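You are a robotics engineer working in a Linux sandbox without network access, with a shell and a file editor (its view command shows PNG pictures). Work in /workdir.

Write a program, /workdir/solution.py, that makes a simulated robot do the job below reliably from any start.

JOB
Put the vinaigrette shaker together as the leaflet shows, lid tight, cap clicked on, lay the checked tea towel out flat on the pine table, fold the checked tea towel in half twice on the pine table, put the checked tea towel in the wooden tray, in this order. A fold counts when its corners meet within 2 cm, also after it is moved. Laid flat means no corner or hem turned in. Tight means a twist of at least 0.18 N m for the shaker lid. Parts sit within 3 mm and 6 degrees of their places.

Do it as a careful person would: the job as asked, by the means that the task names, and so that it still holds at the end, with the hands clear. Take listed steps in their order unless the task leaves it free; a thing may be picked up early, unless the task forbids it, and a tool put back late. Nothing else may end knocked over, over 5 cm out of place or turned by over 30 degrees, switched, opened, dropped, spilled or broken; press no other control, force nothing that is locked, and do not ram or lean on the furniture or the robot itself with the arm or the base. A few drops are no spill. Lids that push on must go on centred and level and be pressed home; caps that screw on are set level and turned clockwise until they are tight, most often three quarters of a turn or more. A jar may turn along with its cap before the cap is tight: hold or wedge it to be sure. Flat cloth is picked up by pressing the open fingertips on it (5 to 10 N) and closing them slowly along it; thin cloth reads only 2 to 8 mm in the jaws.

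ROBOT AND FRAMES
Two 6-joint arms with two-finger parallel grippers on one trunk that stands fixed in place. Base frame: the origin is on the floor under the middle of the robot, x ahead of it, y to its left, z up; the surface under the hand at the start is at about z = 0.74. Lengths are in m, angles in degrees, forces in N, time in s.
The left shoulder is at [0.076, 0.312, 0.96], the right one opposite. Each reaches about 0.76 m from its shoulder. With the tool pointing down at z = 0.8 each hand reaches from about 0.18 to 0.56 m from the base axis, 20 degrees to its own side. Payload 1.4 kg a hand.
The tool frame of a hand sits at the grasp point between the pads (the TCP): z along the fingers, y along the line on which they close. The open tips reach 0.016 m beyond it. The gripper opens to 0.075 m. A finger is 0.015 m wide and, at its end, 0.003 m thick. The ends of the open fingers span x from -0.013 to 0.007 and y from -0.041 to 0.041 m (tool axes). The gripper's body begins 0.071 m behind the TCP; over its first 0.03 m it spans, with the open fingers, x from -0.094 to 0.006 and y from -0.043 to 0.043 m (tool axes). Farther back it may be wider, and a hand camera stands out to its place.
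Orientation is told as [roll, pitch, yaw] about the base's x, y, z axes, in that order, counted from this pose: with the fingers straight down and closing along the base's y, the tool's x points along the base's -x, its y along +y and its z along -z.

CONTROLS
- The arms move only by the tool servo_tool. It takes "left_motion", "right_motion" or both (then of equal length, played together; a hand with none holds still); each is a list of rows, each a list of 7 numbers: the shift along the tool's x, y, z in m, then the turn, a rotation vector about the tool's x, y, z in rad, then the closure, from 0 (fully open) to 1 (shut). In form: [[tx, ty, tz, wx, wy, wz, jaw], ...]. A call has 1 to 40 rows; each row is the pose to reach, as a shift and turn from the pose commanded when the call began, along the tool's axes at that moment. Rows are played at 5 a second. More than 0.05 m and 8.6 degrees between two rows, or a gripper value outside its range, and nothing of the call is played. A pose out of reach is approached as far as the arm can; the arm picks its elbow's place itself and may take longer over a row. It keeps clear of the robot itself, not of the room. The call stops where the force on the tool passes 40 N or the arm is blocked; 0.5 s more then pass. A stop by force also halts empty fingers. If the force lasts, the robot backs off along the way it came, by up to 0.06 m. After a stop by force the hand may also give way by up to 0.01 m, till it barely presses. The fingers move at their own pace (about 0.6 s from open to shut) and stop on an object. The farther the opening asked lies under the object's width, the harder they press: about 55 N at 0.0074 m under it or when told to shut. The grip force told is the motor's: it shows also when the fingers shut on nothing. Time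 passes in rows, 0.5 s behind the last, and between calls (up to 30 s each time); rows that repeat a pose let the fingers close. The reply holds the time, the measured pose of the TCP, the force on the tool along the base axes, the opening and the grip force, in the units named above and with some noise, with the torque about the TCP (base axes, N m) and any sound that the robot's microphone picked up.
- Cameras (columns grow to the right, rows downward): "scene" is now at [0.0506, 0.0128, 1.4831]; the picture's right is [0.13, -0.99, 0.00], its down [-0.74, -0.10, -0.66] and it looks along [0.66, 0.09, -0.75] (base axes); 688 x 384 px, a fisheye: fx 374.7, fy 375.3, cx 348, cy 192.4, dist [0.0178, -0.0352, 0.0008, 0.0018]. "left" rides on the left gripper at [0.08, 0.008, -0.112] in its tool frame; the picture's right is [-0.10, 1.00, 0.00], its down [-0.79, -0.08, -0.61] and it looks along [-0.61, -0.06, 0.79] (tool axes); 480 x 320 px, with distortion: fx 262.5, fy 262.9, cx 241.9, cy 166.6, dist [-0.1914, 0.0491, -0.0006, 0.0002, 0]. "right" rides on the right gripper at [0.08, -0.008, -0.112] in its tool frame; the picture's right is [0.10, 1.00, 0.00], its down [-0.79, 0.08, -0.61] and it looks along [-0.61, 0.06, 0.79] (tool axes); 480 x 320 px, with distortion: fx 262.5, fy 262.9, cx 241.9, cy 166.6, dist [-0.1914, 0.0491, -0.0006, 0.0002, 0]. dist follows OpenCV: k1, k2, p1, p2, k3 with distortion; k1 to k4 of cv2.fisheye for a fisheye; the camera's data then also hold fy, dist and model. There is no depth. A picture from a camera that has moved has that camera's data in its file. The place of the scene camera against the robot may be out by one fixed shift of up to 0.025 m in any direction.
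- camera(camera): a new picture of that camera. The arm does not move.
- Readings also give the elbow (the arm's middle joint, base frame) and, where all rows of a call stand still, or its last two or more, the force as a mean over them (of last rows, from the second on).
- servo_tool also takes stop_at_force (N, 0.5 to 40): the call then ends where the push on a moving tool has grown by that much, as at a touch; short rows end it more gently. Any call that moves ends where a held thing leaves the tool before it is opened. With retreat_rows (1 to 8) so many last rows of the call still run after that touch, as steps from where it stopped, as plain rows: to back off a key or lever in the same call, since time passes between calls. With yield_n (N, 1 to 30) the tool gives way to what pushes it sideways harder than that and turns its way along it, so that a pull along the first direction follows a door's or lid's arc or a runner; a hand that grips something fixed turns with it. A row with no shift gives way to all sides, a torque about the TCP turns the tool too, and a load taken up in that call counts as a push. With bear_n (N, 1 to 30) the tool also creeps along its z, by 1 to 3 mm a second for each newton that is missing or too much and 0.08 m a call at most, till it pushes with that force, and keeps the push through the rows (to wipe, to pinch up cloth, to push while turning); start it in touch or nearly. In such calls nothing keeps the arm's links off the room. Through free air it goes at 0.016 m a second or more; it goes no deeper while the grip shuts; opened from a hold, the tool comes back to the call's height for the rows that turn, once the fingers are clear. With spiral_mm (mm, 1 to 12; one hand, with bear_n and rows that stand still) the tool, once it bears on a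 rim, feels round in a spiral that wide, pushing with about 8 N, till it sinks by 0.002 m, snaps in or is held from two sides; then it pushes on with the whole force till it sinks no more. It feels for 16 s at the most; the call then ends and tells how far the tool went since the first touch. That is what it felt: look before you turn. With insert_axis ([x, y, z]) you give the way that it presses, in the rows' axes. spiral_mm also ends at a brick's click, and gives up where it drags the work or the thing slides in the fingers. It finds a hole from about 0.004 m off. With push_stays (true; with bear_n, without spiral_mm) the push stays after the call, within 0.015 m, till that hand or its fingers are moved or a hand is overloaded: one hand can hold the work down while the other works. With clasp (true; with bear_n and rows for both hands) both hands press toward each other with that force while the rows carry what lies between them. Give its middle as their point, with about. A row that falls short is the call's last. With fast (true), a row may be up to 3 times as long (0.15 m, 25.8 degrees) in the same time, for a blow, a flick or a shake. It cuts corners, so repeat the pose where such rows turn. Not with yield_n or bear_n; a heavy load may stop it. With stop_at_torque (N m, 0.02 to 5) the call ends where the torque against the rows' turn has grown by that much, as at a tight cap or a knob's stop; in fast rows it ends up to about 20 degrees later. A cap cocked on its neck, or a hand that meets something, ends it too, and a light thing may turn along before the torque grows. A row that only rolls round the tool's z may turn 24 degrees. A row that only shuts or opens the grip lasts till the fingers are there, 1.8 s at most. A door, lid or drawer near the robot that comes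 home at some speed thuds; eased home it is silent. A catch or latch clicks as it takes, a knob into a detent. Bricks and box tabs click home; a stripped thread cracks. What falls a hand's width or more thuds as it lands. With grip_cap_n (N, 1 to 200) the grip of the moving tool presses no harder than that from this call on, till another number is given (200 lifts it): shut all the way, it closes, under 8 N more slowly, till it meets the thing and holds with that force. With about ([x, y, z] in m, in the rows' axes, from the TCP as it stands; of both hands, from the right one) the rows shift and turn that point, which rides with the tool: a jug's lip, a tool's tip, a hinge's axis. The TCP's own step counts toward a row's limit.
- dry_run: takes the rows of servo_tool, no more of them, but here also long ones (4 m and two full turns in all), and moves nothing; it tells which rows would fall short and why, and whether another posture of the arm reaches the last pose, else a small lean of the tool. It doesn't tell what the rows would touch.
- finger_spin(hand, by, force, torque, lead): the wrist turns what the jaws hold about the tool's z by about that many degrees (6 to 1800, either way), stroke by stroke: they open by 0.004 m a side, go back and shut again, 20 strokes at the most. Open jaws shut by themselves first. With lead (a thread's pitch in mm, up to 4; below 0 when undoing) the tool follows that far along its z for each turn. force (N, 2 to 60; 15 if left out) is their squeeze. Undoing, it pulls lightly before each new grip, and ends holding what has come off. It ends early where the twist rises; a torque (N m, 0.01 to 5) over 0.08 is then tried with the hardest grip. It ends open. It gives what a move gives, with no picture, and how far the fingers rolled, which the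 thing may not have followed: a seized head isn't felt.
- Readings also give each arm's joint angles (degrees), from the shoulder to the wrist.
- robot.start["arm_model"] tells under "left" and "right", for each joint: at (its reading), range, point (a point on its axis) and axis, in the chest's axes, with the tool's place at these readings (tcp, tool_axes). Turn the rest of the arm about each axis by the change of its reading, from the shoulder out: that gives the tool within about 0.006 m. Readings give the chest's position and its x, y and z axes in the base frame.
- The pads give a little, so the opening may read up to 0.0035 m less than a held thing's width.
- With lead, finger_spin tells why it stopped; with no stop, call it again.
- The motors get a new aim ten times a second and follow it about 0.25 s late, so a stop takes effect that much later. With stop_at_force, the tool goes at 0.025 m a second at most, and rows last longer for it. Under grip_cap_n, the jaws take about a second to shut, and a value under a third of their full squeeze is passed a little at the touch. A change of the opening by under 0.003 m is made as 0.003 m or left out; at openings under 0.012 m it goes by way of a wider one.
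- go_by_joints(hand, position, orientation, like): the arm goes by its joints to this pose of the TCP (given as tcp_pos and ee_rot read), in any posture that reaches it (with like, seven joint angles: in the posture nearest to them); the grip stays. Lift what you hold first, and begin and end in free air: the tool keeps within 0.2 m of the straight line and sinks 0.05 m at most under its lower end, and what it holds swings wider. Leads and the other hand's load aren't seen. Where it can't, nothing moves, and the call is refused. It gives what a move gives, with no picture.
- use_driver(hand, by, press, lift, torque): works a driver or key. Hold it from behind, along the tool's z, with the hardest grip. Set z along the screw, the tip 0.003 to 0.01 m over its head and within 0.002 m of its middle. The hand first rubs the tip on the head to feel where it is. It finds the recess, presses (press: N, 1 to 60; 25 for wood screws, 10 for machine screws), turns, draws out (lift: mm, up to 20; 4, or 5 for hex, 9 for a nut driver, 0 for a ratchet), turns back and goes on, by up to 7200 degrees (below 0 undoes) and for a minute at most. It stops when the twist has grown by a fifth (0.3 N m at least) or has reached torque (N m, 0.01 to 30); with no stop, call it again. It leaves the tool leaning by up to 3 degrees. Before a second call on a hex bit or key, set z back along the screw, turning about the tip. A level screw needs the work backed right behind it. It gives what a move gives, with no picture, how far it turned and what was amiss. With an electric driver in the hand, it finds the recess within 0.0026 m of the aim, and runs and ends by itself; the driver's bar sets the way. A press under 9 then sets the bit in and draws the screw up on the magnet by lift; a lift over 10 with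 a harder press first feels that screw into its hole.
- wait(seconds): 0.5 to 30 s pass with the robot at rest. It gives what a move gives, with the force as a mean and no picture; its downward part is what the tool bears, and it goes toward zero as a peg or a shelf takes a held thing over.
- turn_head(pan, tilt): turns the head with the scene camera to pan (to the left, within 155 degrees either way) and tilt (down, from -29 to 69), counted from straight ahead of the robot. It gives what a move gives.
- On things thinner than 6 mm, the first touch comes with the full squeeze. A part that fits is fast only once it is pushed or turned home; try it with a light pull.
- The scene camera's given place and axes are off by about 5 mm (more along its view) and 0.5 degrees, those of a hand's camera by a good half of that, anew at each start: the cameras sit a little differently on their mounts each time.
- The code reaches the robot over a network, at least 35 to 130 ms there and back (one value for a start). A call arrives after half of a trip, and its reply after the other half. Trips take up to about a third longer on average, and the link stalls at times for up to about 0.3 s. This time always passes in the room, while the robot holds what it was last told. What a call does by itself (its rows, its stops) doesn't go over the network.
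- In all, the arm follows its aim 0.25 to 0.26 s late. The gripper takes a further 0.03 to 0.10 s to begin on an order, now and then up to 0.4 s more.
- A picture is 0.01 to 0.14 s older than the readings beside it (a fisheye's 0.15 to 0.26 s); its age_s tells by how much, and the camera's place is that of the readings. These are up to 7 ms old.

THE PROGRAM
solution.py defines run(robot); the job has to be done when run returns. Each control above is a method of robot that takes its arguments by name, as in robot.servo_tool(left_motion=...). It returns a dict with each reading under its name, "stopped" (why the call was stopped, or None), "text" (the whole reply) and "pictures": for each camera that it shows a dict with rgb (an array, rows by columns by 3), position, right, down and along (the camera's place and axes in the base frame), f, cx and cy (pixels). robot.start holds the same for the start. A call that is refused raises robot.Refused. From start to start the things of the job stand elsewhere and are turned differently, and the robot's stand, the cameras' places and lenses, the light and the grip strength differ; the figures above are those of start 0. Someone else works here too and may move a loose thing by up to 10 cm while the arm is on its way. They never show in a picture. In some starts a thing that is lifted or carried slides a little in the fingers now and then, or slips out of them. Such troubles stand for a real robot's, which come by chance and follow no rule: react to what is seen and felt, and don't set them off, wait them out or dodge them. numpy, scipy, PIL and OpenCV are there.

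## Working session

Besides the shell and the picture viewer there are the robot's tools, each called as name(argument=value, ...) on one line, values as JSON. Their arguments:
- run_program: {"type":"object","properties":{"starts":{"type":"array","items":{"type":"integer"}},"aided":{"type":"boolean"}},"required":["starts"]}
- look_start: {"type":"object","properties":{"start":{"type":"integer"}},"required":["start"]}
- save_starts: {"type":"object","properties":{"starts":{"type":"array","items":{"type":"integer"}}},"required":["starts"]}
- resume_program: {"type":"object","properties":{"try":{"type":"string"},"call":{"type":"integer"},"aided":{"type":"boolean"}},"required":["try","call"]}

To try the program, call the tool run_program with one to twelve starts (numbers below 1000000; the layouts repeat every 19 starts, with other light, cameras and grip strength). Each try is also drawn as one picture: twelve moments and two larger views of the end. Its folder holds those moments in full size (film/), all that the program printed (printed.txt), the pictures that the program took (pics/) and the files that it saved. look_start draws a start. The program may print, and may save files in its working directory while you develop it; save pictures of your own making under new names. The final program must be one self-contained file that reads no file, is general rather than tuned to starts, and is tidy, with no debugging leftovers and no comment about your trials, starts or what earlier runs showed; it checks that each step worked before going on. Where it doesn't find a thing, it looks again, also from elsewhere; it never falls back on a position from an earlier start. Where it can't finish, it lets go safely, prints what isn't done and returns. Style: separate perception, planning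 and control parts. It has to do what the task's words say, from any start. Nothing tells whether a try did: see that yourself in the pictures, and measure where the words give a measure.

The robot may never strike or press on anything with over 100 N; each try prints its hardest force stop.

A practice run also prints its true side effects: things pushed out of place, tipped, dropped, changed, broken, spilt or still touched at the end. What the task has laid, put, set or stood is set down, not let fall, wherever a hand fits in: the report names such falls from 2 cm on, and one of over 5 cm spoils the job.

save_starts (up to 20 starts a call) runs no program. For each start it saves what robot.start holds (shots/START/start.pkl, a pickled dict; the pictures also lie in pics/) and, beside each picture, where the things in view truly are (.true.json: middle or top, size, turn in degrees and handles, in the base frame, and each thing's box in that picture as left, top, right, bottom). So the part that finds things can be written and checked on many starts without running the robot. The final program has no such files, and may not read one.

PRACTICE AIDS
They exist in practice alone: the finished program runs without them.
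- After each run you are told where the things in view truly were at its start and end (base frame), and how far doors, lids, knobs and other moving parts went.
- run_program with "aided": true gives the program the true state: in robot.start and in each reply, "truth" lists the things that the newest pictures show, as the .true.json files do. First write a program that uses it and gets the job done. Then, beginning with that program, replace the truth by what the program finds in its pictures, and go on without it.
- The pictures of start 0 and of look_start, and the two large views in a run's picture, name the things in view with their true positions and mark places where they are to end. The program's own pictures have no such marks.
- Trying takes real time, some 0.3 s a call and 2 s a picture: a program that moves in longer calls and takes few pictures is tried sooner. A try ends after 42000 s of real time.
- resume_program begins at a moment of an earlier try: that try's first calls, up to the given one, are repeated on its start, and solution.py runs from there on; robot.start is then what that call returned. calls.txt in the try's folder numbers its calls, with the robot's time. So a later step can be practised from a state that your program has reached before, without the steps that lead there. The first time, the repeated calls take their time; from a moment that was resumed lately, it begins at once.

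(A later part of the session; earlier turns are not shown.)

```bash
cd /workdir/dev; cp -r src src_bak_103; cat > replay.py <<'E'
"""Replays a logged run through the present code."""
from env import *
class Stop(Exception): pass
class ReplayRig(Rig):
    def __init__(s,run,cp,until,hook=None):
        s.L=load_log(run); s.n,blob=s.L['states'][cp]; s.arms,s.scene_error,s.extra=unplain(pickle.loads(blob)); s.left,s.right=s.arms; s.sounds=[]; sol_dev.RIG[0]=s; s.until=until; s.hook=hook
        s.first=min(v.call for v in s.L['views']); s.off=int(s.L['lines'][-1][1:s.L['lines'][-1].index(']')])-len(s.L['calls'])
    def call(s,name,**a):
        if s.hook: s.hook(s)
        if s.n>=s.until: raise Stop
        nm,args,R=s.L['calls'][s.n-s.off]; s.n+=1; assert nm==name,(s.n,nm,name)
        for arm in s.arms: arm.read(R)
        return R
    def look(s,arm=None):
        if s.n>=s.until: raise Stop
        s.n+=1; v=[v for v in s.L['views'] if v.call==s.n][0]; sol_dev.TRUTH.update(v.truth)
        if arm: arm.q=v.q
        return v
E
grep -n "class View" -A14 src/20_view.py | head -30; cat > a4.py <<'E'
from replay import *
def hook(s):
    a=s.right
    if s.n>=329: print(s.n,'goal',a.goal.round(0),'aim-q',(a.aim-a.q).round(1),'course',a.course.round(1))
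rig=ReplayRig('103_start88','done',348,hook); layout,parts=rig.extra; print(rig.right.errors.round(1)); rig.look
try: Spreader(rig,layout,parts.values()).spread()
except Stop: pass
E
python3 a4.py
```

```text
18:class View:
19-    """A picture with its camera. One from a hand also knows that hand's joints and pose."""
20-
21-    def __init__(self, picture, pose, q=None, hand=None):
22-        self.rgb = np.asarray(picture["rgb"])
23-        self.pose, self.rated_pose, self.q, self.hand = pose, camera_pose(picture), q, hand
24-        self.focal = vec(picture["f"], picture["fy"])
25-        self.centre = vec(picture["cx"], picture["cy"])
26-        self.dist = vec(picture["dist"])
27-        self.fisheye = picture["model"] == "fisheye"
28-        trace_view(self)  #DBG
29-
30-    def smooth(self, sigma=0.7):
31-        return cv2.GaussianBlur(self.rgb.astype(np.float32), (0, 0), sigma)
32-
[ 0.4  0.7  0.1 -0.9 -2.4  2.  -1.   0.7  9.9]
329 goal [44. 11. 45. 32.  5. 16.] aim-q [ 15.6 -45.5 -36.3  18.7  30.4 -20.8] course [ 1.  -1.  -1.  -1.   0.3 -1. ]
330 goal [-29.  21.  73.  78.   2.  40.] aim-q [-71.7   0.8  44.8  35.2  -5.7  22.2] course [-1.   1.  -1.  -0.4 -1.  -1. ]
332 goal [-29.  21.  73.  78.   2.  40.] aim-q [ -0.6   1.6  -1.5   7.6 -17.6  -5.3] course [-1.   1.  -1.  -0.4 -1.  -1. ]
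334 goal [-29.  21.  73.  78.   2.  40.] aim-q [ -0.5   1.6  -1.4   7.6 -17.6  -5.1] course [-1.   1.  -1.  -0.4 -1.  -1. ]
335 goal [-29.  21.  73.  78.   2.  40.] aim-q [ -0.5   1.6  -1.4   7.6 -17.6  -5.2] course [-1.   1.  -1.  -0.4 -1.  -1. ]
336 goal [-29.  21.  73.  78.   2.  40.] aim-q [ -0.4   1.6  -1.4   7.7 -17.6  -5.2] course [-1.   1.  -1.  -0.4 -1.  -1. ]
337 goal [-29.  21.  73.  78.   2.  40.] aim-q [ -0.4   1.6  -1.3   7.6 -17.7  -5.2] course [-1.   1.  -1.  -0.4 -1.  -1. ]
338 goal [-29.  21.  73.  78.   2.  40.] aim-q [ -0.4   1.6  -1.3   7.7 -17.6  -5.1] course [-1.   1.  -1.  -0.4 -1.  -1. ]
339 goal [-29.  21.  73.  78.   2.  40.] aim-q [ -0.4   1.6  -1.2   7.6 -17.6  -5.1] course [-1.   1.  -1.  -0.4 -1.  -1. ]
340 goal [-29.  21.  73.  78.   2.  40.] aim-q [ -0.3   1.5  -1.1   7.6 -17.6  -5.2] course [-1.   1.  -1.  -0.4 -1.  -1. ]
342 goal [-19.  24.  64.  78.   2.  49.] aim-q [  6.9   5.5 -11.    8.7 -17.9   5.3] course [ 1.   1.  -1.   0.4 -1.   1. ]
343 goal [  8. -17.  96.  78.   9. 102.] aim-q [ 28.4 -40.9  33.7   7.8  -8.4  49.4] course [ 1. -1.  1.  1.  1.  1.]
344 goal [  9. -44. 112.  78.   7. 104.] aim-q [  6.8 -21.2  13.7  12.4 -14.7   0.4] course [ 1. -1.  1.  1. -1.  1.]
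345 goal [  8. -45. 112.  78.   6. 102.] aim-q [  4.5   6.5  -8.1  15.4 -14.2  -5.6] course [-1.  -1.   1.   0.7 -1.  -1. ]
346 goal [  6. -45. 112.  78.   5. 100.] aim-q [-0.8  0.9 -1.1 15.5 -2.  -2.1] course [-1.  -1.   1.   0.7 -1.  -1. ]
347 goal [  4. -46. 112.  78.   4.  98.] aim-q [-1.7  0.4 -1.  15.5 -1.8 -2.3] course [-1.  -1.   1.   0.8 -1.  -1. ]
348 goal [  2. -46. 112.  78.   4.  96.] aim-q [-2.1  0.6 -1.1 15.5 -1.9 -3.1] course [-1.  -1.   0.4  0.8 -1.  -1. ]
```

```bash
cd /workdir/dev; cat > a5.py <<'E'
from env import *
import glob
rows=[]
for d in sorted(glob.glob('/workdir/runs/103_*'))+sorted(glob.glob('/workdir/runs/0[3-9]*'))[::6]:
    r=d.split('/')[-1]
    try: L=load_log(r); st=unplain(pickle.loads(L['states'][list(L['states'])[-1]][1])); layout=st[2][0]
    except Exception: continue
    if not hasattr(layout,'leaflet'): continue
    last=None
    for v in L['views']:
        t=v.truth.get('checked tea towel')
        if not v.fisheye or not t or t['top_z']>0.85: continue
        c=np.array(t['own_corners'])
        if last is not None and abs(c-last).max()<0.01: continue
        last=c
        try: cl=Cloth(v,layout)
        except Exception as e: continue
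        for k in corners_of(cl.contour,bluntest=140):
            if not cl.shows(k.tip[None])[0]: continue
            near=cl.checks[norm(cl.checks-(k.tip+k.inward*0.04)[:2])<0.06]
            yaw=bearing(k.inward)+45
            n=len(Weave(near,k.tip+k.inward*0.03,yaw).points) if len(near) else 0
            sk=abs(weave_yaw(near,yaw)-yaw) if len(near)>1 else 45
            rows.append((r,v.call,t['lies_open'],k.angle,n,sk,norm((c-k.tip)[:,:2]).min()))
pickle.dump(rows,open('corners.pkl','wb')); print(len(rows))
E
time python3 a5.py; cat > a6.py <<'E'
import pickle,numpy as np
R=np.array([r[2:] for r in pickle.load(open('corners.pkl','rb'))]); o,a,n,s,e=R.T
for name,m0 in (('heap',o<0.25),('open',o>=0.25)):
  print(name)
  for nl,nh in ((0,1),(2,2),(3,3),(4,5),(6,20)):
    print(nl,nh,[f"{(e[m]<0.018).sum()}/{m.sum()}" for al,ah in ((0,60),(60,75),(75,105),(105,120),(120,140)) for m in [m0&(n>=nl)&(n<=nh)&(a>=al)&(a<ah)]])
m=(n>=3)&(abs(a-90)<15); print([f"{(e[k]<0.018).sum()}/{k.sum()}" for lo,hi in ((0,3),(3,6),(6,10),(10,15),(15,46)) for k in [m&(s>=lo)&(s<hi)]])
E
python3 a6.py
```

```text
427
heap
0 1 ['0/0', '1/2', '22/42', '4/22', '1/14']
2 2 ['0/0', '1/1', '4/9', '1/7', '0/4']
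3 3 ['0/0', '0/0', '2/3', '0/1', '0/0']
4 5 ['0/0', '0/0', '0/2', '0/0', '0/0']
6 20 ['0/0', '0/0', '0/0', '0/0', '0/0']
open
0 1 ['10/21', '10/21', '17/49', '5/20', '5/28']
2 2 ['0/0', '3/5', '12/29', '2/5', '1/1']
3 3 ['0/1', '1/1', '5/9', '0/1', '0/2']
4 5 ['1/1', '2/3', '81/93', '6/10', '0/1']
6 20 ['0/0', '0/0', '7/9', '6/6', '1/1']
['45/56', '32/38', '16/18', '2/3', '0/1']
real	0m15.905s
user	0m14.834s
sys	0m1.572s
```

```bash
cd /workdir/dev; python3 - <<'E'
p='src/40_control.py'; s=open(p).read()
s=s.replace('''    def lose_aim(self):''','''    def check_aim(self):
        """Long moves magnify small errors. Where the joints trail by more than friction explains, the aim is set right."""
        aim = self.q + self.lead(self.q, self.course) + self.chain.deflection(self.q, self.load)
        if abs(self.aim - aim).max() > 3 and norm(self.force + self.load) < 5:
            trace("aim", self.name, (self.aim - aim).round(1))  #DBG
            self.aim = aim
            self.unsure[:] = True

    def lose_aim(self):''')
s=s.replace('''                if "bear_n" in options:
                    arm.lose_aim()
                elif free''','''                if free:
                    arm.check_aim()
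                if "bear_n" in options:
                    arm.lose_aim()
                elif free''')
open(p,'w').write(s)

p='src/26_cloth.py'; s=open(p).read()
a=s.index('@dataclass\nclass Corner'); b=s.index('def contour_of')
s=s[:a]+'''@dataclass
class Corner:
    """A corner of the cloth's outline: its tip, its bisector and the angle between its sides.

    It is `sound` if it lies flat and the stripes run along its sides, so that it is one of the towel's own.
    """
    tip: np.ndarray
    inward: np.ndarray
    angle: float = 180
    sound: bool = False


'''+s[b:]
s=s.replace("def corners_of(contour, reach=35, bluntest=135):","def corners_of(contour, reach=35, bluntest=130):")
s=s.replace("""        self.corners = [corner for corner in corners_of(self.contour) if self.shows(corner.tip[None])[0]]
""","""        self.corners = [replace(corner, sound=self._sound(corner)) for corner in corners_of(self.contour) if self.shows(corner.tip[None])[0]]

    def _sound(self, corner):
        near, yaw = self.checks[norm(self.checks - (corner.tip + corner.inward * 0.045)[:2]) < 0.065], bearing(corner.inward) + 45
        return (abs(corner.angle - 92) < 25 and len(Weave(near, corner.tip + corner.inward * 0.035, yaw).points) > 3
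                and abs(weave_yaw(near, yaw) - yaw) < 14)
""")
a=s.index('    def corner_toward('); b=s.index('    @functools.cached_property')
s=s[:a]+'''    def corner_toward(self, way, near=None, within=1.0):
        """The corner that points this way; failing that the outline's blunt tip; or None."""
        tip = self.tip_toward(way, near, within)
        return tip and (self.corner_near(Corner(tip.tip, -way), 0.03) or tip)

'''+s[b:]
a=s.index('    def free_corner('); b=s.index('def weave_yaw')
s=s[:a].rstrip()+'\n\n\n'+s[b:]
open(p,'w').write(s)

p='src/60_towel.py'; s=open(p).read()
a=s.index('    def press_on('); b=s.index('    def level(')
s=s[:a]+'''    def press(self, poses, force):
        """Sets the fingertips down at {arm: Pose}. Returns how far over these they came to rest."""
        pushes, low = dict.fromkeys(poses, 0.0), {arm: pose.raised(0.004) for arm, pose in poses.items()}
        self.rig.straight(low, pace=0.006, free=False)
        for _ in range(7):
            light = [arm for arm in poses if arm.force[2] < force - 2]
            if not light:
                break
            for arm in light:
                pushes[arm] += min(force - arm.force[2], 4 if arm.force[2] < 3 else 7)
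            self.rig.follow({arm: [low[arm]] for arm in light}, least=2, push={arm: -UP * pushes[arm] for arm in light}, free=False)
        trace("pressed", [(mm(a.pose.p - p.p), round(a.force[2], 1)) for a, p in poses.items()])  #DBG
        return {arm: arm.pose.p[2] - pose.p[2] for arm, pose in poses.items()}

    def press_on(self, poses, gap, force, within=0.0025):
        """The same for open hands that hover, and are first brought to within so much of their places."""
        high = {arm: pose.raised(0.02) for arm, pose in poses.items()}
        self.rig.straight(high, pace=0.015, gap=gap)
        self.rig.settle(high, within=within, tries=4)
        return self.press(poses, force)

'''+s[b:]
a=s.index('    def carry('); b=s.index('    def release(')
s=s[:a]+'''    def carry(self, ways, pace=0.025, **options):
        """Takes the fingertips together along {arm: [Station]}, and goes on if the cloth only gave in the jaws."""
        routes = plan_carry(self.rig.arms, ways)
        trace("carry", round(min(arm_gap(self.rig.arms, dict(zip(routes, ps))) for ps in zip(*routes.values())), 3), [(max(round(angle_between(p.R[:, 2], -UP)) for p in r), round(angle_between(r[-1].R[:, 2], -UP)), round(yaw_of(r[-1])), round(1000 * norm(r[-1].to_base(TIPS) - ways[a][-1].point))) for a, r in routes.items()])  #DBG
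        for _ in range(3):
            with contextlib.suppress(Dropped):
                self.rig.follow(routes, pace=pace, **options)
                break
            self.check_grips()
            reached = np.argmin(sum(norm(np.array([pose.p for pose in route]) - arm.pose.p) for arm, route in routes.items()))
            routes = {arm: route[reached:] for arm, route in routes.items()}
        self.check_grips()

'''+s[b:]
a=s.index('    def free_hands('); b=s.index('@dataclass\nclass Ridge')
s=s[:a]+'''    def free_hands(self):
        """Sets the towel down in the middle of the bare pine, if it is held, and parks the hands."""
        self.grips = {arm: grip for arm, grip in self.grips.items() if arm.opening >= self.EMPTY}
        with contextlib.suppress(Trouble):
            if idle := [arm for arm in self.rig.arms if arm not in self.grips]:
                self.release(*idle)
                park(self.rig, *idle)
            if self.grips:
                self.carry(plan_setting_down(self.layout, {arm: station_of(arm) for arm in self.grips}))
                self.put_down(*self.grips)
        if self.grips:
            self.release(*self.grips)
        park(self.rig)


class Spreader(ClothHandler):
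    """Opens the towel out and lays it flat, with a long hem toward the robot.

    `side` tells in which direction the hands go as they lay cloth down, or which long hem is meant.
    """

    AWAY, BACK = 1, -1
    INSET, PULL = 0.02, 3

    def __init__(self, rig, layout, parts):
        super().__init__(rig, layout, parts)
        self.place = plan_spread(layout)
        self.depths = 0.195, self.place.centre[0] + room_beyond(layout, self.place)

    @staticmethod
    def gap_for(corner):
        return 0.042 if corner.sound else 0.052

    def corner_pose(self, arm, corner, facing, inset=INSET):
        """The pose astride a corner, as near to its tip as the hand can get; or None."""
        poses = (plan_pinch(self.rig.arms, arm, corner.tip + corner.inward * (inset + deeper), astride(corner, facing),
                            self.room, self.gap_for(corner)) for deeper in (0, 0.012, 0.025))
        return next(filter(None, poses), None)

    def take_corners(self, corners, facing, inset=INSET):
        """Pinches {arm: Corner}, after a close look at each. A hand that misses tries again, farther in."""
        poses = {arm: self.corner_pose(arm, corner, facing, inset) for arm, corner in corners.items()}
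        if None in poses.values():
            raise Trouble("a corner of the towel is out of reach")
        self.hover(poses)
        for arm, corner in corners.items():
            cloth = self.glance(arm, corner.tip)
            seen = cloth.corner_near(corner, 0.025) or cloth.corner_toward(-corner.inward, corner.tip, 0.07)
            trace("corner", arm.name, round(corner.angle), corner.sound, seen and (round(seen.angle), mm(seen.tip - corner.tip), near_truth(seen.tip)))  #DBG
            if seen is None:
                raise Trouble("the towel is not where it was")
            corners = {**corners, arm: replace(corner, tip=seen.tip, inward=seen.inward if seen.angle < 110 else corner.inward)}
            poses[arm] = self.corner_pose(arm, corners[arm], facing, inset) or poses[arm]
        gap = max(map(self.gap_for, corners.values()))
        sags = self.press_on(poses, gap, 8)
        self.level([arm for arm in corners if corners[arm].sound], gap)
        try:
            self.pinch({arm: bearing(corner.inward) for arm, corner in corners.items()}, sags)
        except Dropped:
            if inset > self.INSET + 0.012:
                raise
            missed = {arm: corner for arm, corner in corners.items() if arm.opening < self.EMPTY}
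            self.release(*missed)
            self.take_corners(missed, facing, inset + 0.007)

    def span(self):
        return norm(fingertips(self.rig.left) - fingertips(self.rig.right))

    def station(self, arm, along, height, span, trailing):
        """A hand's station over the towel's place. Its corner points at the other's, and `trailing` degrees away from the robot."""
        station = self.grips[arm].station(self.place.at(along, arm.side * span / 2, TABLE + height), self.place.yaw - arm.side * (90 - trailing))
        return Station(vec(np.clip(station.point[0], *self.depths), station.point[1:]), np.clip(station.yaw, -95, 95), UPRIGHT)

    def pull(self, force):
        return {arm: heading(self.place.yaw + 90 * arm.side) * force for arm in self.rig.arms}

    def abreast(self, stations, span, trailing, pull=0, **options):
        """Takes both hands, `span` apart, through (along, height) stations."""
        self.carry({arm: [self.station(arm, *station, span, trailing) for station in stations] for arm in self.rig.arms},
                   push=self.pull(pull), **options)

    def stretch(self, station, trailing):
        """Lifts the towel and moves the hands apart till it holds them back. Returns its length between them."""
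        span = self.span() - 0.015
        self.carry({arm: [replace(station_of(arm), point=at_height(fingertips(arm), max(fingertips(arm)[2], TABLE + 0.12)))]
                    for arm in self.rig.arms}, hold=0)
        for wanted in np.arange(span, 0.68, 0.02):
            self.abreast([station], wanted, trailing, free=wanted == span)
            tension = -np.mean([arm.force @ way for arm, way in self.pull(1).items()])
            if tension > self.PULL and wanted > span:
                trace("stretched", span, wanted, self.span(), tension, towel_truth(self.rig.look() and None))  #DBG
                return self.span() - 0.001 * (tension - self.PULL)
        raise Dropped("the towel does not come taut between the hands")

    def trail(self):
        """Hangs the towel from the right hand and trails it over the table. Returns its lowest corner."""
        right, y, lower = self.rig.right, min(self.place.centre[1] + 0.17, 0.07), 0
        start = station_of(right)
        self.carry({right: [replace(start, point=at_height(start.point, 0.9) + vec(0.2 * (0.4 - start.point[0]), 0, 0))]}, hold=0)
        for last in (False, False, True):
            self.carry({right: [Station(vec(0.42, y - 0.06, 1.12), 20, UPRIGHT), Station(vec(0.4, y, 1.37 - lower), 30, UPRIGHT)]}, hold=6)
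            self.carry({right: [Station(vec(0.4, y - aside, z - lower), yaw, UPRIGHT)
                                for aside, z, yaw in ((0.1, 1.31, 0), (0.3, 1.17, -40), (0.52, 1.0, -70))]})
            tip = self.survey().corner_toward(heading(90))
            trace("trailed", tip and (tip.tip, round(tip.angle), near_truth(tip.tip)))  #DBG
            if tip is None:
                raise Dropped("the towel does not trail on the table")
            if (last or tip.angle < 115) and self.corner_pose(self.rig.left, tip, False):
                return tip
            lower = np.clip(lower + 0.9 * (y - 0.2 - tip.tip[1]), 0, 0.14)
        raise Trouble("the towel's lowest corner is out of reach")

    def show(self, side):
        """Lays out the towel, which hangs doubled between the hands, so that the corner of one half shows."""
        way = [(side * along - 0.008, height) for along, height in ((-0.165, 0.35), (-0.02, 0.225), (0.06, 0.16), (0.133, 0.08))]
        self.abreast(way, self.stretch(way[0], 0) - 0.004, 0, 1)
        cloth = self.survey()
        trace("shown", side, [(round(c.angle), c.sound, mm(norm(c.tip - fingertips(self.rig.right))), near_truth(c.tip, 0.03)) for c in cloth.corners if c.tip[0] * side < 0.4 * side])  #DBG
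        return cloth

    def open_out(self, cloth):
        """From any heap: hangs the towel by a corner, takes the lowest one too, and shows a third.

        If the first was a sound one, the left hand takes the other end of its long hem and the towel is laid out.
        """
        left, right = self.rig.arms
        first = next((corner for corner in first_corners(cloth) if self.corner_pose(right, corner, False)), None)
        if first is None:
            raise Trouble("the towel is out of reach")
        self.take_corners({right: first}, False if first.sound else None)
        self.take_corners({left: self.trail()}, False)
        for side in (self.AWAY, self.BACK)[:1 + first.sound]:
            corner = end_of_long_hem(self.show(side), fingertips(right), fingertips(left))
            if corner and first.sound:
                self.put_down(left)
                self.take_corners({left: corner}, side == self.BACK)
                return self.lay_out(-side)
        self.put_down(left, right)

    def hem(self, cloth, side):
        """The corners, by hand, at the ends of a long hem; None unless both are sound."""
        corners = {arm: cloth.corner_toward(heading(self.place.yaw + arm.side * (90 - 45 * side))) for arm in self.rig.arms}
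        if not all(corner and corner.sound for corner in corners.values()) or len(cloth.top.points) < 35:
            return None
        length = norm(np.subtract(*(cloth.top.spot(corner.tip) for corner in corners.values())))
        across = corners[self.rig.left].tip - corners[self.rig.right].tip
        trace("hem", side, mm(length), mm(norm(across)), round(bearing(across)), [(round(c.angle), near_truth(c.tip)) for c in corners.values()])  #DBG
        return corners if 12 * CHECK < length < 13.2 * CHECK and abs(bearing(across) - 90) < 30 else None

    def lay_out(self, side):
        """Hangs the towel from the held hem and lays it out.

        The fingers open while they press on the cloth, which flattens the ridges that they had pinched up.
        """
        arms, drop, trailing = self.rig.arms, self.place.size[0] - 0.02, -45 * side
        *way, end = [(side * (self.place.size[0] / 2 - 0.014 + ahead), height) for ahead, height in laying(drop)]
        span = self.stretch((way[0][0] + 0.05 * side, drop + 0.05), trailing)
        self.abreast(way[:1], span, trailing, self.PULL, hold=8)
        spy("hang")  #DBG
        ends = {arm: plan_landing(arms, arm, self.station(arm, *end, span, trailing), self.room) for arm in arms}
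        self.carry({arm: [replace(self.station(arm, *station, span, trailing), lean=ends[arm].lean) for station in way[1:]] + [ends[arm]]
                    for arm in arms}, 0.016, push=self.pull(self.PULL))
        spy("landed", *arms)  #DBG
        self.press({arm: arm.target.raised(-end[1]) for arm in arms}, 7)
        self.work_jaws({arm: arm.target for arm in arms}, 0.05, rows=8)
        self.rig.relax(*arms)
        self.release(*arms, gap=0.05)

    def flat(self, cloth):
        """The towel as a Sheet if it lies flat and within reach for folding, or else None."""
        if len(cloth.top.points) < 60:
            return None
        sheet = Sheet(cloth, self.place.yaw)
        trace("flat?", len(sheet.weave.points), mm(sheet.size), mm(sheet.raggedness()), [int(c.sound) for c in cloth.corners], round(sheet.yaw), mm(sheet.at(-sheet.size[0] / 2, 0)[0]), *sides(), level=0)  #DBG
        whole = sheet.raggedness() < 0.016 and (sheet.size > (0.345, 0.48)).all()
        return sheet if whole and sheet.at(-sheet.size[0] / 2, 0)[0] > NEAREST_HEM - 0.008 and abs(sheet.yaw) < 15 else None

    def spread(self, rounds=12):
        """Lays the towel out till it lies flat, and returns it as a Sheet."""
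        cloth, side, passes = self.survey(), self.AWAY, 0
        for count in range(rounds):
            hems = ((each, self.hem(cloth, each)) for each in (-side, side) if passes < 3)
            side, corners = next(((each, hem) for each, hem in hems if hem), (self.BACK, None))
            passes = passes + 1 if corners else 0
            try:
                if corners:
                    self.take_corners(corners, side == self.AWAY)
                    self.lay_out(side)
                else:
                    self.open_out(cloth)
                park(self.rig)
            except Trouble as trouble:
                print(f"While laying the towel out: {trouble}.")
                trace("TROUBLE", trouble)  #DBG
                self.free_hands()
            cloth = self.survey()
            trace("laid", count, towel_truth()); mark(f"laid{count}", self)  #DBG
            if sheet := self.flat(cloth):
                return sheet
        raise Trouble("the towel does not come to lie flat")


'''+s[b:]
s=s.replace('''    """Pinches, carries and lets go of cloth."""
''','''    """Pinches, carries and lets go of cloth."""

    EMPTY = 0.0008
''').replace("if arm.opening < 0.0004:","if arm.opening < self.EMPTY:")
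open(p,'w').write(s)

p='src/32_cloth_planning.py'; s=open(p).read()
s=s.replace('''def plan_ridge(''','''def first_corners(cloth):
    """Where to take a heap, in the order of how likely each place is one of the towel's own corners."""
    corners = sorted(cloth.corners, key=lambda corner: (not corner.sound, corner.angle > 105, abs(corner.angle - 90) if corner.sound else -corner.tip[0]))
    tips = [replace(tip, inward=heading(way + 180)) for way in (0, -90, 90, 180) if (tip := cloth.tip_toward(heading(way)))]
    return [corner for corner in corners if corner.sound] + tips[:np.ptp(cloth.contour[:, 0]) > np.ptp(cloth.contour[:, 1])] + corners + tips


def end_of_long_hem(cloth, held, other):
    """A sound corner of the top layer that a long hem joins to the place `held`, clear of the place `other`; or None."""
    return best((reach if (reach := norm(cloth.top.points - corner.tip[:2]).min(initial=1)) < 0.06 else math.inf, corner)
                for corner in cloth.corners
                if corner.sound and 0.39 < norm(corner.tip - held) < 0.51 and norm(corner.tip - other) > 0.12)


def plan_landing(arms, arm, station, room):
    """The station, leant so that both fingertips stand level on the table."""
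    pose = plan_pinch(arms, arm, station.point, [(abs(turn) / 8, station.yaw + turn) for turn in (0, 15, -15, 30, -30)], room, 0.05)
    if pose is None:
        return station
    return Station(station.point, station.yaw + wrap(yaw_of(pose) - station.yaw), lean_of(pose))


def plan_setting_down(layout, stations):
    """The ways on which hands at {arm: Station} draw a towel to the middle of the bare pine."""
    middle, points = np.mean(lane(layout)), [station.point for station in stations.values()]
    half = min(norm(points[0] - points[-1]) / 2, 0.2)
    asides = (half, half) if len(points) > 1 else (-0.08, 0.1)
    return {arm: [replace(station, point=at_height(station.point, max(station.point[2], TABLE + 0.12)))]
            + [Station(vec(x, middle + arm.side * aside, TABLE + height), np.clip(station.yaw, -70, 70), UPRIGHT)
               for x, aside, height in zip((0.34, 0.46), asides, (0.3, 0.08))] for arm, station in stations.items()}


def plan_ridge(''')
s=s.replace('''    lean = unit(at_height(pose.R[:, 2], 0)) * angle_between(pose.R[:, 2], -UP)
    return Station(pose.to_base(TIPS), out + wrap(yaw_of(pose) - out), lean)''','''    return Station(pose.to_base(TIPS), out + wrap(yaw_of(pose) - out), lean_of(pose))''')
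s=s.replace('''@dataclass
class Station:''','''def lean_of(pose):
    return unit(at_height(pose.R[:, 2], 0)) * angle_between(pose.R[:, 2], -UP)


@dataclass
class Station:''')
open(p,'w').write(s)
E
grep -n "\.square\|free_corner" src/*.py; grep -n "free=" src/52_shaker.py | head -20
```

```text
src/32_cloth_planning.py:15:        options.append((np.square(np.maximum(wants, 0)).sum() + (yaw / 300) ** 2 + (y / 30) ** 2, spread))
125:            rig.straight({arm: pose.raised(height)}, pace=0.004, free=False)
324:            rig.follow({left: poses}, free=False)
328:                rig.follow({left: screwing(left, self.in_hand(left.target).middle, -4)}, free=False)
```

```bash
cd /workdir/dev; cat src/52_shaker.py
```

```text
def holds(arm, kind):
    return 1.6 * kind.radius - 0.003 < arm.opening < 2 * kind.radius + 0.004


class PartHandler:
    """Finds, carries and sets down the shaker's parts with the left hand."""

    def __init__(self, rig, layout, views):
        self.rig, self.arm, self.layout = rig, rig.left, layout
        self.parts = find_parts((BOTTLE, STRAINER, LID, CAP), views, layout)
        self.held, self.taken_at = None, None

    def room(self, *without):
        return Room(self.layout, [part for kind, part in self.parts.items() if kind not in without])

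    def shot(self):
        return Cues(self.rig.look(self.arm), self.layout)

    def shots_of(self, part):
        shots = []
        for pose in close_viewpoints(self.arm, part, self.room()):
            self.rig.travel(self.arm, pose, hold=3, gap=WIDEST)
            shots.append(self.shot())
        return shots

    def search(self, kind):
        """Looks for a part all over the table, then from other places."""
        views = []
        for wide in (False, True):
            for pose in search_viewpoints(self.arm, self.layout.board, wide):
                self.rig.travel(self.arm, pose, hold=3)
                views.append(self.rig.look(self.arm))
            park(self.rig, self.arm)
            views.append(self.rig.look())
            others = [part for part in self.parts.values() if part.pose.p[2] < TABLE + 0.05]
            found = find_parts([kind], views, self.layout, others)
            if found:
                return found[kind]
        raise Trouble(f"the {kind.name} is not to be found")

    def locate(self, kind):
        """Measures a loose part from close by, and searches for it if it is not where it was."""
        for _ in range(3):
            part = self.parts.pop(kind, None) or self.search(kind)
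            part, support = fit_either_way(part, self.shots_of(part), self.layout.board)
            trace("located", kind.name, support, part.middle, part.tilt, verdict(part))  #DBG
            if support > kind.doubt:
                self.parts[kind] = part
                return part
        raise Trouble(f"the {kind.name} cannot be made out")

    def grasp(self, kind, pose):
        """Takes hold of a part with the tool at this pose, after a last look at it."""
        rig, arm, part = self.rig, self.arm, self.parts[kind]
        if pose is None:
            raise Trouble(f"there is no way to take the {kind.name}")
        rig.travel(arm, pose.raised(0.04), hold=3, gap=gap_for(kind))
        spread = vec(4, 4, 4 if part.tilt > 60 else 2 if kind is SHAKER else 0.5, 1, 1)
        seen, support = fit_part(part, [self.shot()], spread, (8, 5, 3, 2))
        shift = at_height(seen.middle - part.middle, 0)
        trace("last look", support, (seen.middle - part.middle) * 1000)  #DBG
        if support < 0.7 * kind.doubt or norm(shift) > 0.01:
            raise Trouble(f"the {kind.name} is no longer where it was")
        pose = pose.shifted(shift)
        rig.straight({arm: pose.raised(0.006)}, pace=0.012)
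        rig.settle({arm: pose.raised(0.006)}, within=0.0025)
        rig.straight({arm: pose}, least=3)
        grip = arm.pose.inverse().then(part.pose.shifted(shift))
        rig.grip([arm], 0, hold=7, grip_cap_n=GRASPS[kind].force)
        trace("gripped", arm.opening, (arm.pose.p - pose.p) * 1000)  #DBG
        if not holds(arm, kind):
            self.let_go(kind)
            raise Trouble(f"the {kind.name} is not in the fingers as it should be")
        self.held, self.taken_at = Part(kind, centred(grip, kind)), pose
        del self.parts[kind]

    def pick(self, kind, pose):
        self.grasp(kind, pose)
        self.rig.straight({self.arm: self.arm.target.raised(0.04)}, pace=0.012)

    def in_hand(self, hand=None):
        return Part(self.held.kind, (hand or self.arm.pose).then(self.held.pose))

    def measure_held(self, shot):
        """Brings the place of the held part in the fingers up to date."""
        part = self.in_hand(shot.view.hand)
        seen, support = fit_held(part, shot)
        trace("held", support, shot.view.hand.to_local(seen.middle) * 1000, angle_between(seen.axis, part.axis), verdict(seen))  #DBG
        if support > 0.7 * part.kind.doubt:
            self.held = Part(part.kind, shot.view.hand.inverse().then(seen.pose))

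    def carry(self, goal, target=None, roll=None):
        """Brings the held part over its goal, which lies on the part `target` if one is given.

        Looks at both there and returns the tool's pose that sets it down.
        """
        kind, room = self.held.kind, self.room(target.kind) if target else self.room()
        for rise in (0.06 if target else 0.03, None):
            pose = plan_placing(self.arm, self.held.pose, goal, room, roll)
            if pose is None:
                raise Trouble(f"there is no way to set the {kind.name} down")
            if rise is None:
                return pose
            roll = self.arm.joints_for(pose)[5]
            self.rig.travel(self.arm, overhead(self.arm, pose, pose.p[2] + rise), hold=3)
            shot = self.shot()
            self.measure_held(shot)
            if target:
                shot.hide(self.in_hand(shot.view.hand))
                seen, support = fit_part(target, [shot], vec(3, 3, 0.3, 0.1, 0.1), (8, 5, 3, 2))
                shift = at_height(seen.middle - target.middle, 0)
                trace("target", support, shift * 1000, verdict(seen))  #DBG
                if support < 0.6 * target.kind.doubt or norm(shift) > 0.01:
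                    raise Trouble(f"the {target.kind.name} is no longer where it was")
                goal = Part(kind, goal.pose.shifted(shift))

    def lower(self, pose, force, above=0.012):
        """Goes down through a pose till the tool bears on something. Returns its height over the pose."""
        rig, arm = self.rig, self.arm
        rig.straight({arm: pose.raised(above)}, pace=0.012)
        rig.settle({arm: pose.raised(above)})
        for height in np.arange(above - 0.004, -0.02, -0.004):
            rig.straight({arm: pose.raised(height)}, pace=0.004, free=False)
            if arm.force[2] > force:
                break
        trace("lowered", (arm.pose.p - pose.p) * 1000, arm.force)  #DBG
        return arm.pose.p[2] - pose.p[2]

    def push(self, force):
        """Presses straight down from where the tool bears."""
        arm = self.arm
        here = arm.target.raised(arm.pose.p[2] - arm.target.p[2]) if not arm.load.any() else arm.target
        self.rig.follow({arm: [here]}, push={arm: -UP * force}, least=4)
        trace("pushed", (arm.pose.p - here.p) * 1000, arm.force)  #DBG

    def slip_on(self, pose, above):
        """Lowers the held part over a neck; where it catches on the rim, tries a little aside."""
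        for ahead, aside in ((0, 0), (1, 0), (-1, 0), (0, 1), (0, -1)):
            shift = at_height(pose.R @ vec(ahead, aside, 0), 0) * 0.0025
            if self.lower(pose.shifted(shift), 5, above) < 0.006:
                return
        raise Trouble(f"the {self.held.kind.name} catches on the rim")

    def let_go(self, kind):
        rig, arm = self.rig, self.arm
        if self.held:
            self.parts[kind], self.held = self.in_hand(), None
        rig.relax(arm)
        rig.grip([arm], gap_for(kind), rows=3)
        rig.straight({arm: leant_into_reach(arm, arm.target.backed(0.03).raised(0.015), 1) or arm.target}, pace=0.012)

    def put(self, goal):
        """Sets the held part down on the table or the board."""
        self.lower(self.carry(goal), 4)
        foot = at_height(self.in_hand().pose.p, goal.pose.p[2])
        self.let_go(goal.kind)
        self.parts[goal.kind] = standing(goal.kind, foot)

    def put_back(self):
        """Sets the held part down on a free place: upright if that can be done, else as it was taken."""
        kind, room = self.held.kind, self.room()
        self.rig.travel(self.arm, overhead(self.arm, self.arm.target))
        try:
            self.put(standing(kind, plan_site(self.arm, room, self.in_hand())))
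        except Dropped:
            raise
        except Trouble:
            self.rig.travel(self.arm, self.taken_at.raised(0.03))
            self.lower(self.taken_at, 4)
            self.let_go(kind)


class ShakerJob(PartHandler):
    """Assembles the shaker; the right hand holds the bottle for the last twist."""

    TIGHT = 0.28

    def steps(self):
        return [("stand the bottle up", self.stand_bottle), ("put the strainer in", self.insert_strainer),
                ("put the lid on", self.start_lid), ("tighten the lid", self.tighten_lid),
                ("click the cap on", self.fit_cap)]

    def free_hands(self):
        """Sets down whatever is held, so that a step can be begun again."""
        rig, arm = self.rig, self.arm
        if rig.right.gap < WIDEST:
            self.release_bottle()
        if self.held and holds(arm, self.held.kind):
            with contextlib.suppress(Dropped):
                self.put_back()
        self.held = None
        rig.grip([arm], WIDEST)
        rig.travel(arm, parking(arm))

    def stand_bottle(self):
        bottle = self.locate(BOTTLE)
        room = self.room(BOTTLE)
        site = plan_site(self.arm, room, bottle)
        if bottle.tilt > 60 and not any(cost < 5 for cost, _ in raisings(self.arm, bottle, site, room)) and (
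                relaying := plan_relaying(self.arm, bottle, site, room)):
            grasp, pose = relaying
            self.pick(BOTTLE, grasp)
            self.rig.travel(self.arm, pose.raised(0.03))
            self.lower(pose, 4)
            self.let_go(BOTTLE)
            bottle = self.locate(BOTTLE)
        if bottle.tilt > 5 or norm(bottle.pose.p - site) > 0.02:
            self.pick(BOTTLE, best(raisings(self.arm, bottle, site, room)) if bottle.tilt > 60
                      else plan_grasp(self.arm, bottle, room))
            self.put(standing(BOTTLE, site))

    def base(self, kind):
        """The bottle with what is on it so far, freshly measured."""
        base = self.locate(kind)
        if base.tilt > 5:
            raise Trouble(f"the {kind.name} does not stand")
        return base

    def join(self, base, part, whole):
        """Takes note that a part has become one with its base."""
        del self.parts[base.kind], self.parts[part.kind]
        self.parts[whole] = standing(whole, at_height(part.pose.p, base.pose.p[2]))

    def bring(self, seat, target, roll=None):
        """Fetches a part and returns the tool's pose that seats it, with the part held over that."""
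        part = self.locate(seat.kind)
        self.pick(seat.kind, plan_grasp(self.arm, part, self.room(seat.kind)))
        return self.carry(seat, target, roll)

    def inspect(self, seat):
        """The part that was fitted to this seat, with how far it lies off: sideways and upward."""
        self.parts.pop(seat.kind, None)
        part, support = fit_part(seat, self.shots_of(seat), vec(6, 6, 5, 10, 10))
        offset = part.middle - seat.middle
        trace("inspected", seat.kind.name, support, offset * 1000, part.tilt, verdict(part))  #DBG
        if support < 0.85 * seat.kind.doubt:
            raise Trouble(f"the {seat.kind.name} is not on the shaker")
        self.parts[seat.kind] = part
        return part, norm(offset[:2]), offset[2]

    def press(self, part, force, gap):
        """Presses a fitted part with the fingertips, one of them on its higher side."""
        arm = self.arm
        out = arm.outward(part.top)
        yaw = out + wrap(bearing(part.axis) + 90 - out, 180) * (part.tilt > 3)
        pose = reaching(arm, part.top, yaw).backed(0.016)
        self.rig.travel(arm, pose.raised(0.025), gap=gap, grip_cap_n=10)
        self.lower(pose, 4)
        self.push(force)
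        self.rig.relax(arm)
        self.rig.straight({arm: pose.raised(0.03)}, pace=0.012)

    def press_home(self, seat, forces, gap):
        for force in (*forces, None):
            part, aside, above = self.inspect(seat)
            if aside < 0.004 and above < 0.0018 and part.tilt < 5:
                return part
            if force is None or aside > 0.01:
                raise Trouble(f"the {seat.kind.name} does not go home")
            self.press(part, force, gap)

    def insert_strainer(self):
        bottle = self.base(BOTTLE)
        seat = standing(STRAINER, bottle.at(STRAINER_SEAT))
        self.lower(self.bring(seat, bottle), 5, above=0.017)
        self.let_go(STRAINER)
        self.join(bottle, self.press_home(seat, (14, 20, 25), 0.026), OPEN_SHAKER)

    def run_down(self):
        """One stroke of the held lid, pressed so that the bottle does not turn along."""
        rig, arm = self.rig, self.arm
        self.push(18)
        z0 = arm.pose.p[2]  #DBG
        rig.follow({arm: screwing(arm, self.in_hand(arm.target).middle, 2 * STROKE) or [arm.target]}, push={arm: -UP * 18})
        trace("stroke", (arm.pose.p[2] - z0) * 1000, arm.q[5], arm.force, arm.torque)  #DBG
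        self.let_go(self.held.kind)

    def start_lid(self):
        bottle = self.base(OPEN_SHAKER)
        seat = standing(LID, bottle.at(LID_SEAT + 1.5 * THREAD_PITCH))
        self.slip_on(self.bring(seat, bottle, -STROKE), 0.024)
        self.run_down()
        lid, _, above = self.inspect(seat)
        if above > 0.003 or lid.tilt > 6:
            raise Trouble("the lid sits cocked")
        self.join(bottle, lid, SHAKER)

    def take_by_lid(self):
        point = self.base(SHAKER).at(GRASPS[SHAKER].height + 0.002)
        self.grasp(SHAKER, screwing_grasp(self.arm, point))

    def tighten_lid(self):
        """Runs the lid down, then lifts the shaker to where the right hand can hold the bottle."""
        rig, left, right = self.rig, self.rig.left, self.rig.right
        self.take_by_lid()
        self.run_down()
        self.take_by_lid()
        rig.straight({left: left.target.raised(0.04)}, pace=0.012)
        rig.travel(left, screwing_grasp(left, MEETING))
        hold = bottle_hold(right, self.in_hand())
        rig.follow({right: [hold.backed(0.07).raised(0.06), hold.backed(0.07)]}, gap=WIDEST)
        rig.straight({right: hold}, pace=0.015)
        rig.grip([right], 0, hold=7, grip_cap_n=40)
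        trace("holding", right.opening, right.force, left.force, left.torque, right.torque)  #DBG
        if not holds(right, BOTTLE):
            raise Trouble("the right hand has not got hold of the bottle")
        tight = any(self.twist(regrip) for regrip in (False, True, True))
        self.release_bottle()
        self.put(standing(SHAKER, plan_stand(left, self.room())))
        if not tight:
            raise Trouble("the lid does not come tight")

    def twist(self, regrip):
        """Turns the lid in small steps against the right hand. Tells whether both felt it come tight."""
        rig, left, right = self.rig, self.rig.left, self.rig.right
        if regrip:
            rig.grip([left], WIDEST, rows=2)
            rig.follow({left: screwing(left, self.in_hand(left.target).middle, -STROKE - left.q[5])})
            rig.grip([left], 0, hold=7)
        idle = np.array([left.torque[2], -right.torque[2]])
        while poses := screwing(left, self.in_hand(left.target).middle, 5):
            rig.follow({left: poses}, free=False)
            twist = np.array([left.torque[2], -right.torque[2]]) - idle
            trace("twist", left.q[5], twist, level=1 if twist.max() > 0.15 else 2)  #DBG
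            if twist.min() > self.TIGHT:
                rig.follow({left: screwing(left, self.in_hand(left.target).middle, -4)}, free=False)
                return True
        return False

    def release_bottle(self):
        rig, right = self.rig, self.rig.right
        rig.grip([right], WIDEST, rows=3)
        rig.straight({right: right.target.backed(0.07)}, pace=0.015)
        rig.follow({right: [right.target.raised(0.06), parking(right)]})

    def fit_cap(self):
        shaker = self.base(SHAKER)
        seat = standing(CAP, shaker.at(CAP_SEAT))
        self.slip_on(self.bring(seat, shaker), 0.02)
        self.rig.sounds.clear()
        for force in (12, 18, 24, 30):
            clicked = self.clicked()
            self.push(force)
            if clicked:
                break
        self.let_go(CAP)
        cap, aside, above = self.inspect(seat)
        if aside < 0.004 and not self.clicked():
            self.press(cap, 33, 0.0)
            cap, aside, above = self.inspect(seat)
        if aside > 0.004 or above > 0.003 and not self.clicked():
            raise Trouble("the cap does not go home")
        self.join(shaker, cap, SHAKER)

    def clicked(self):
        return any("snap" in sound or "click" in sound for sound in self.rig.sounds)
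```

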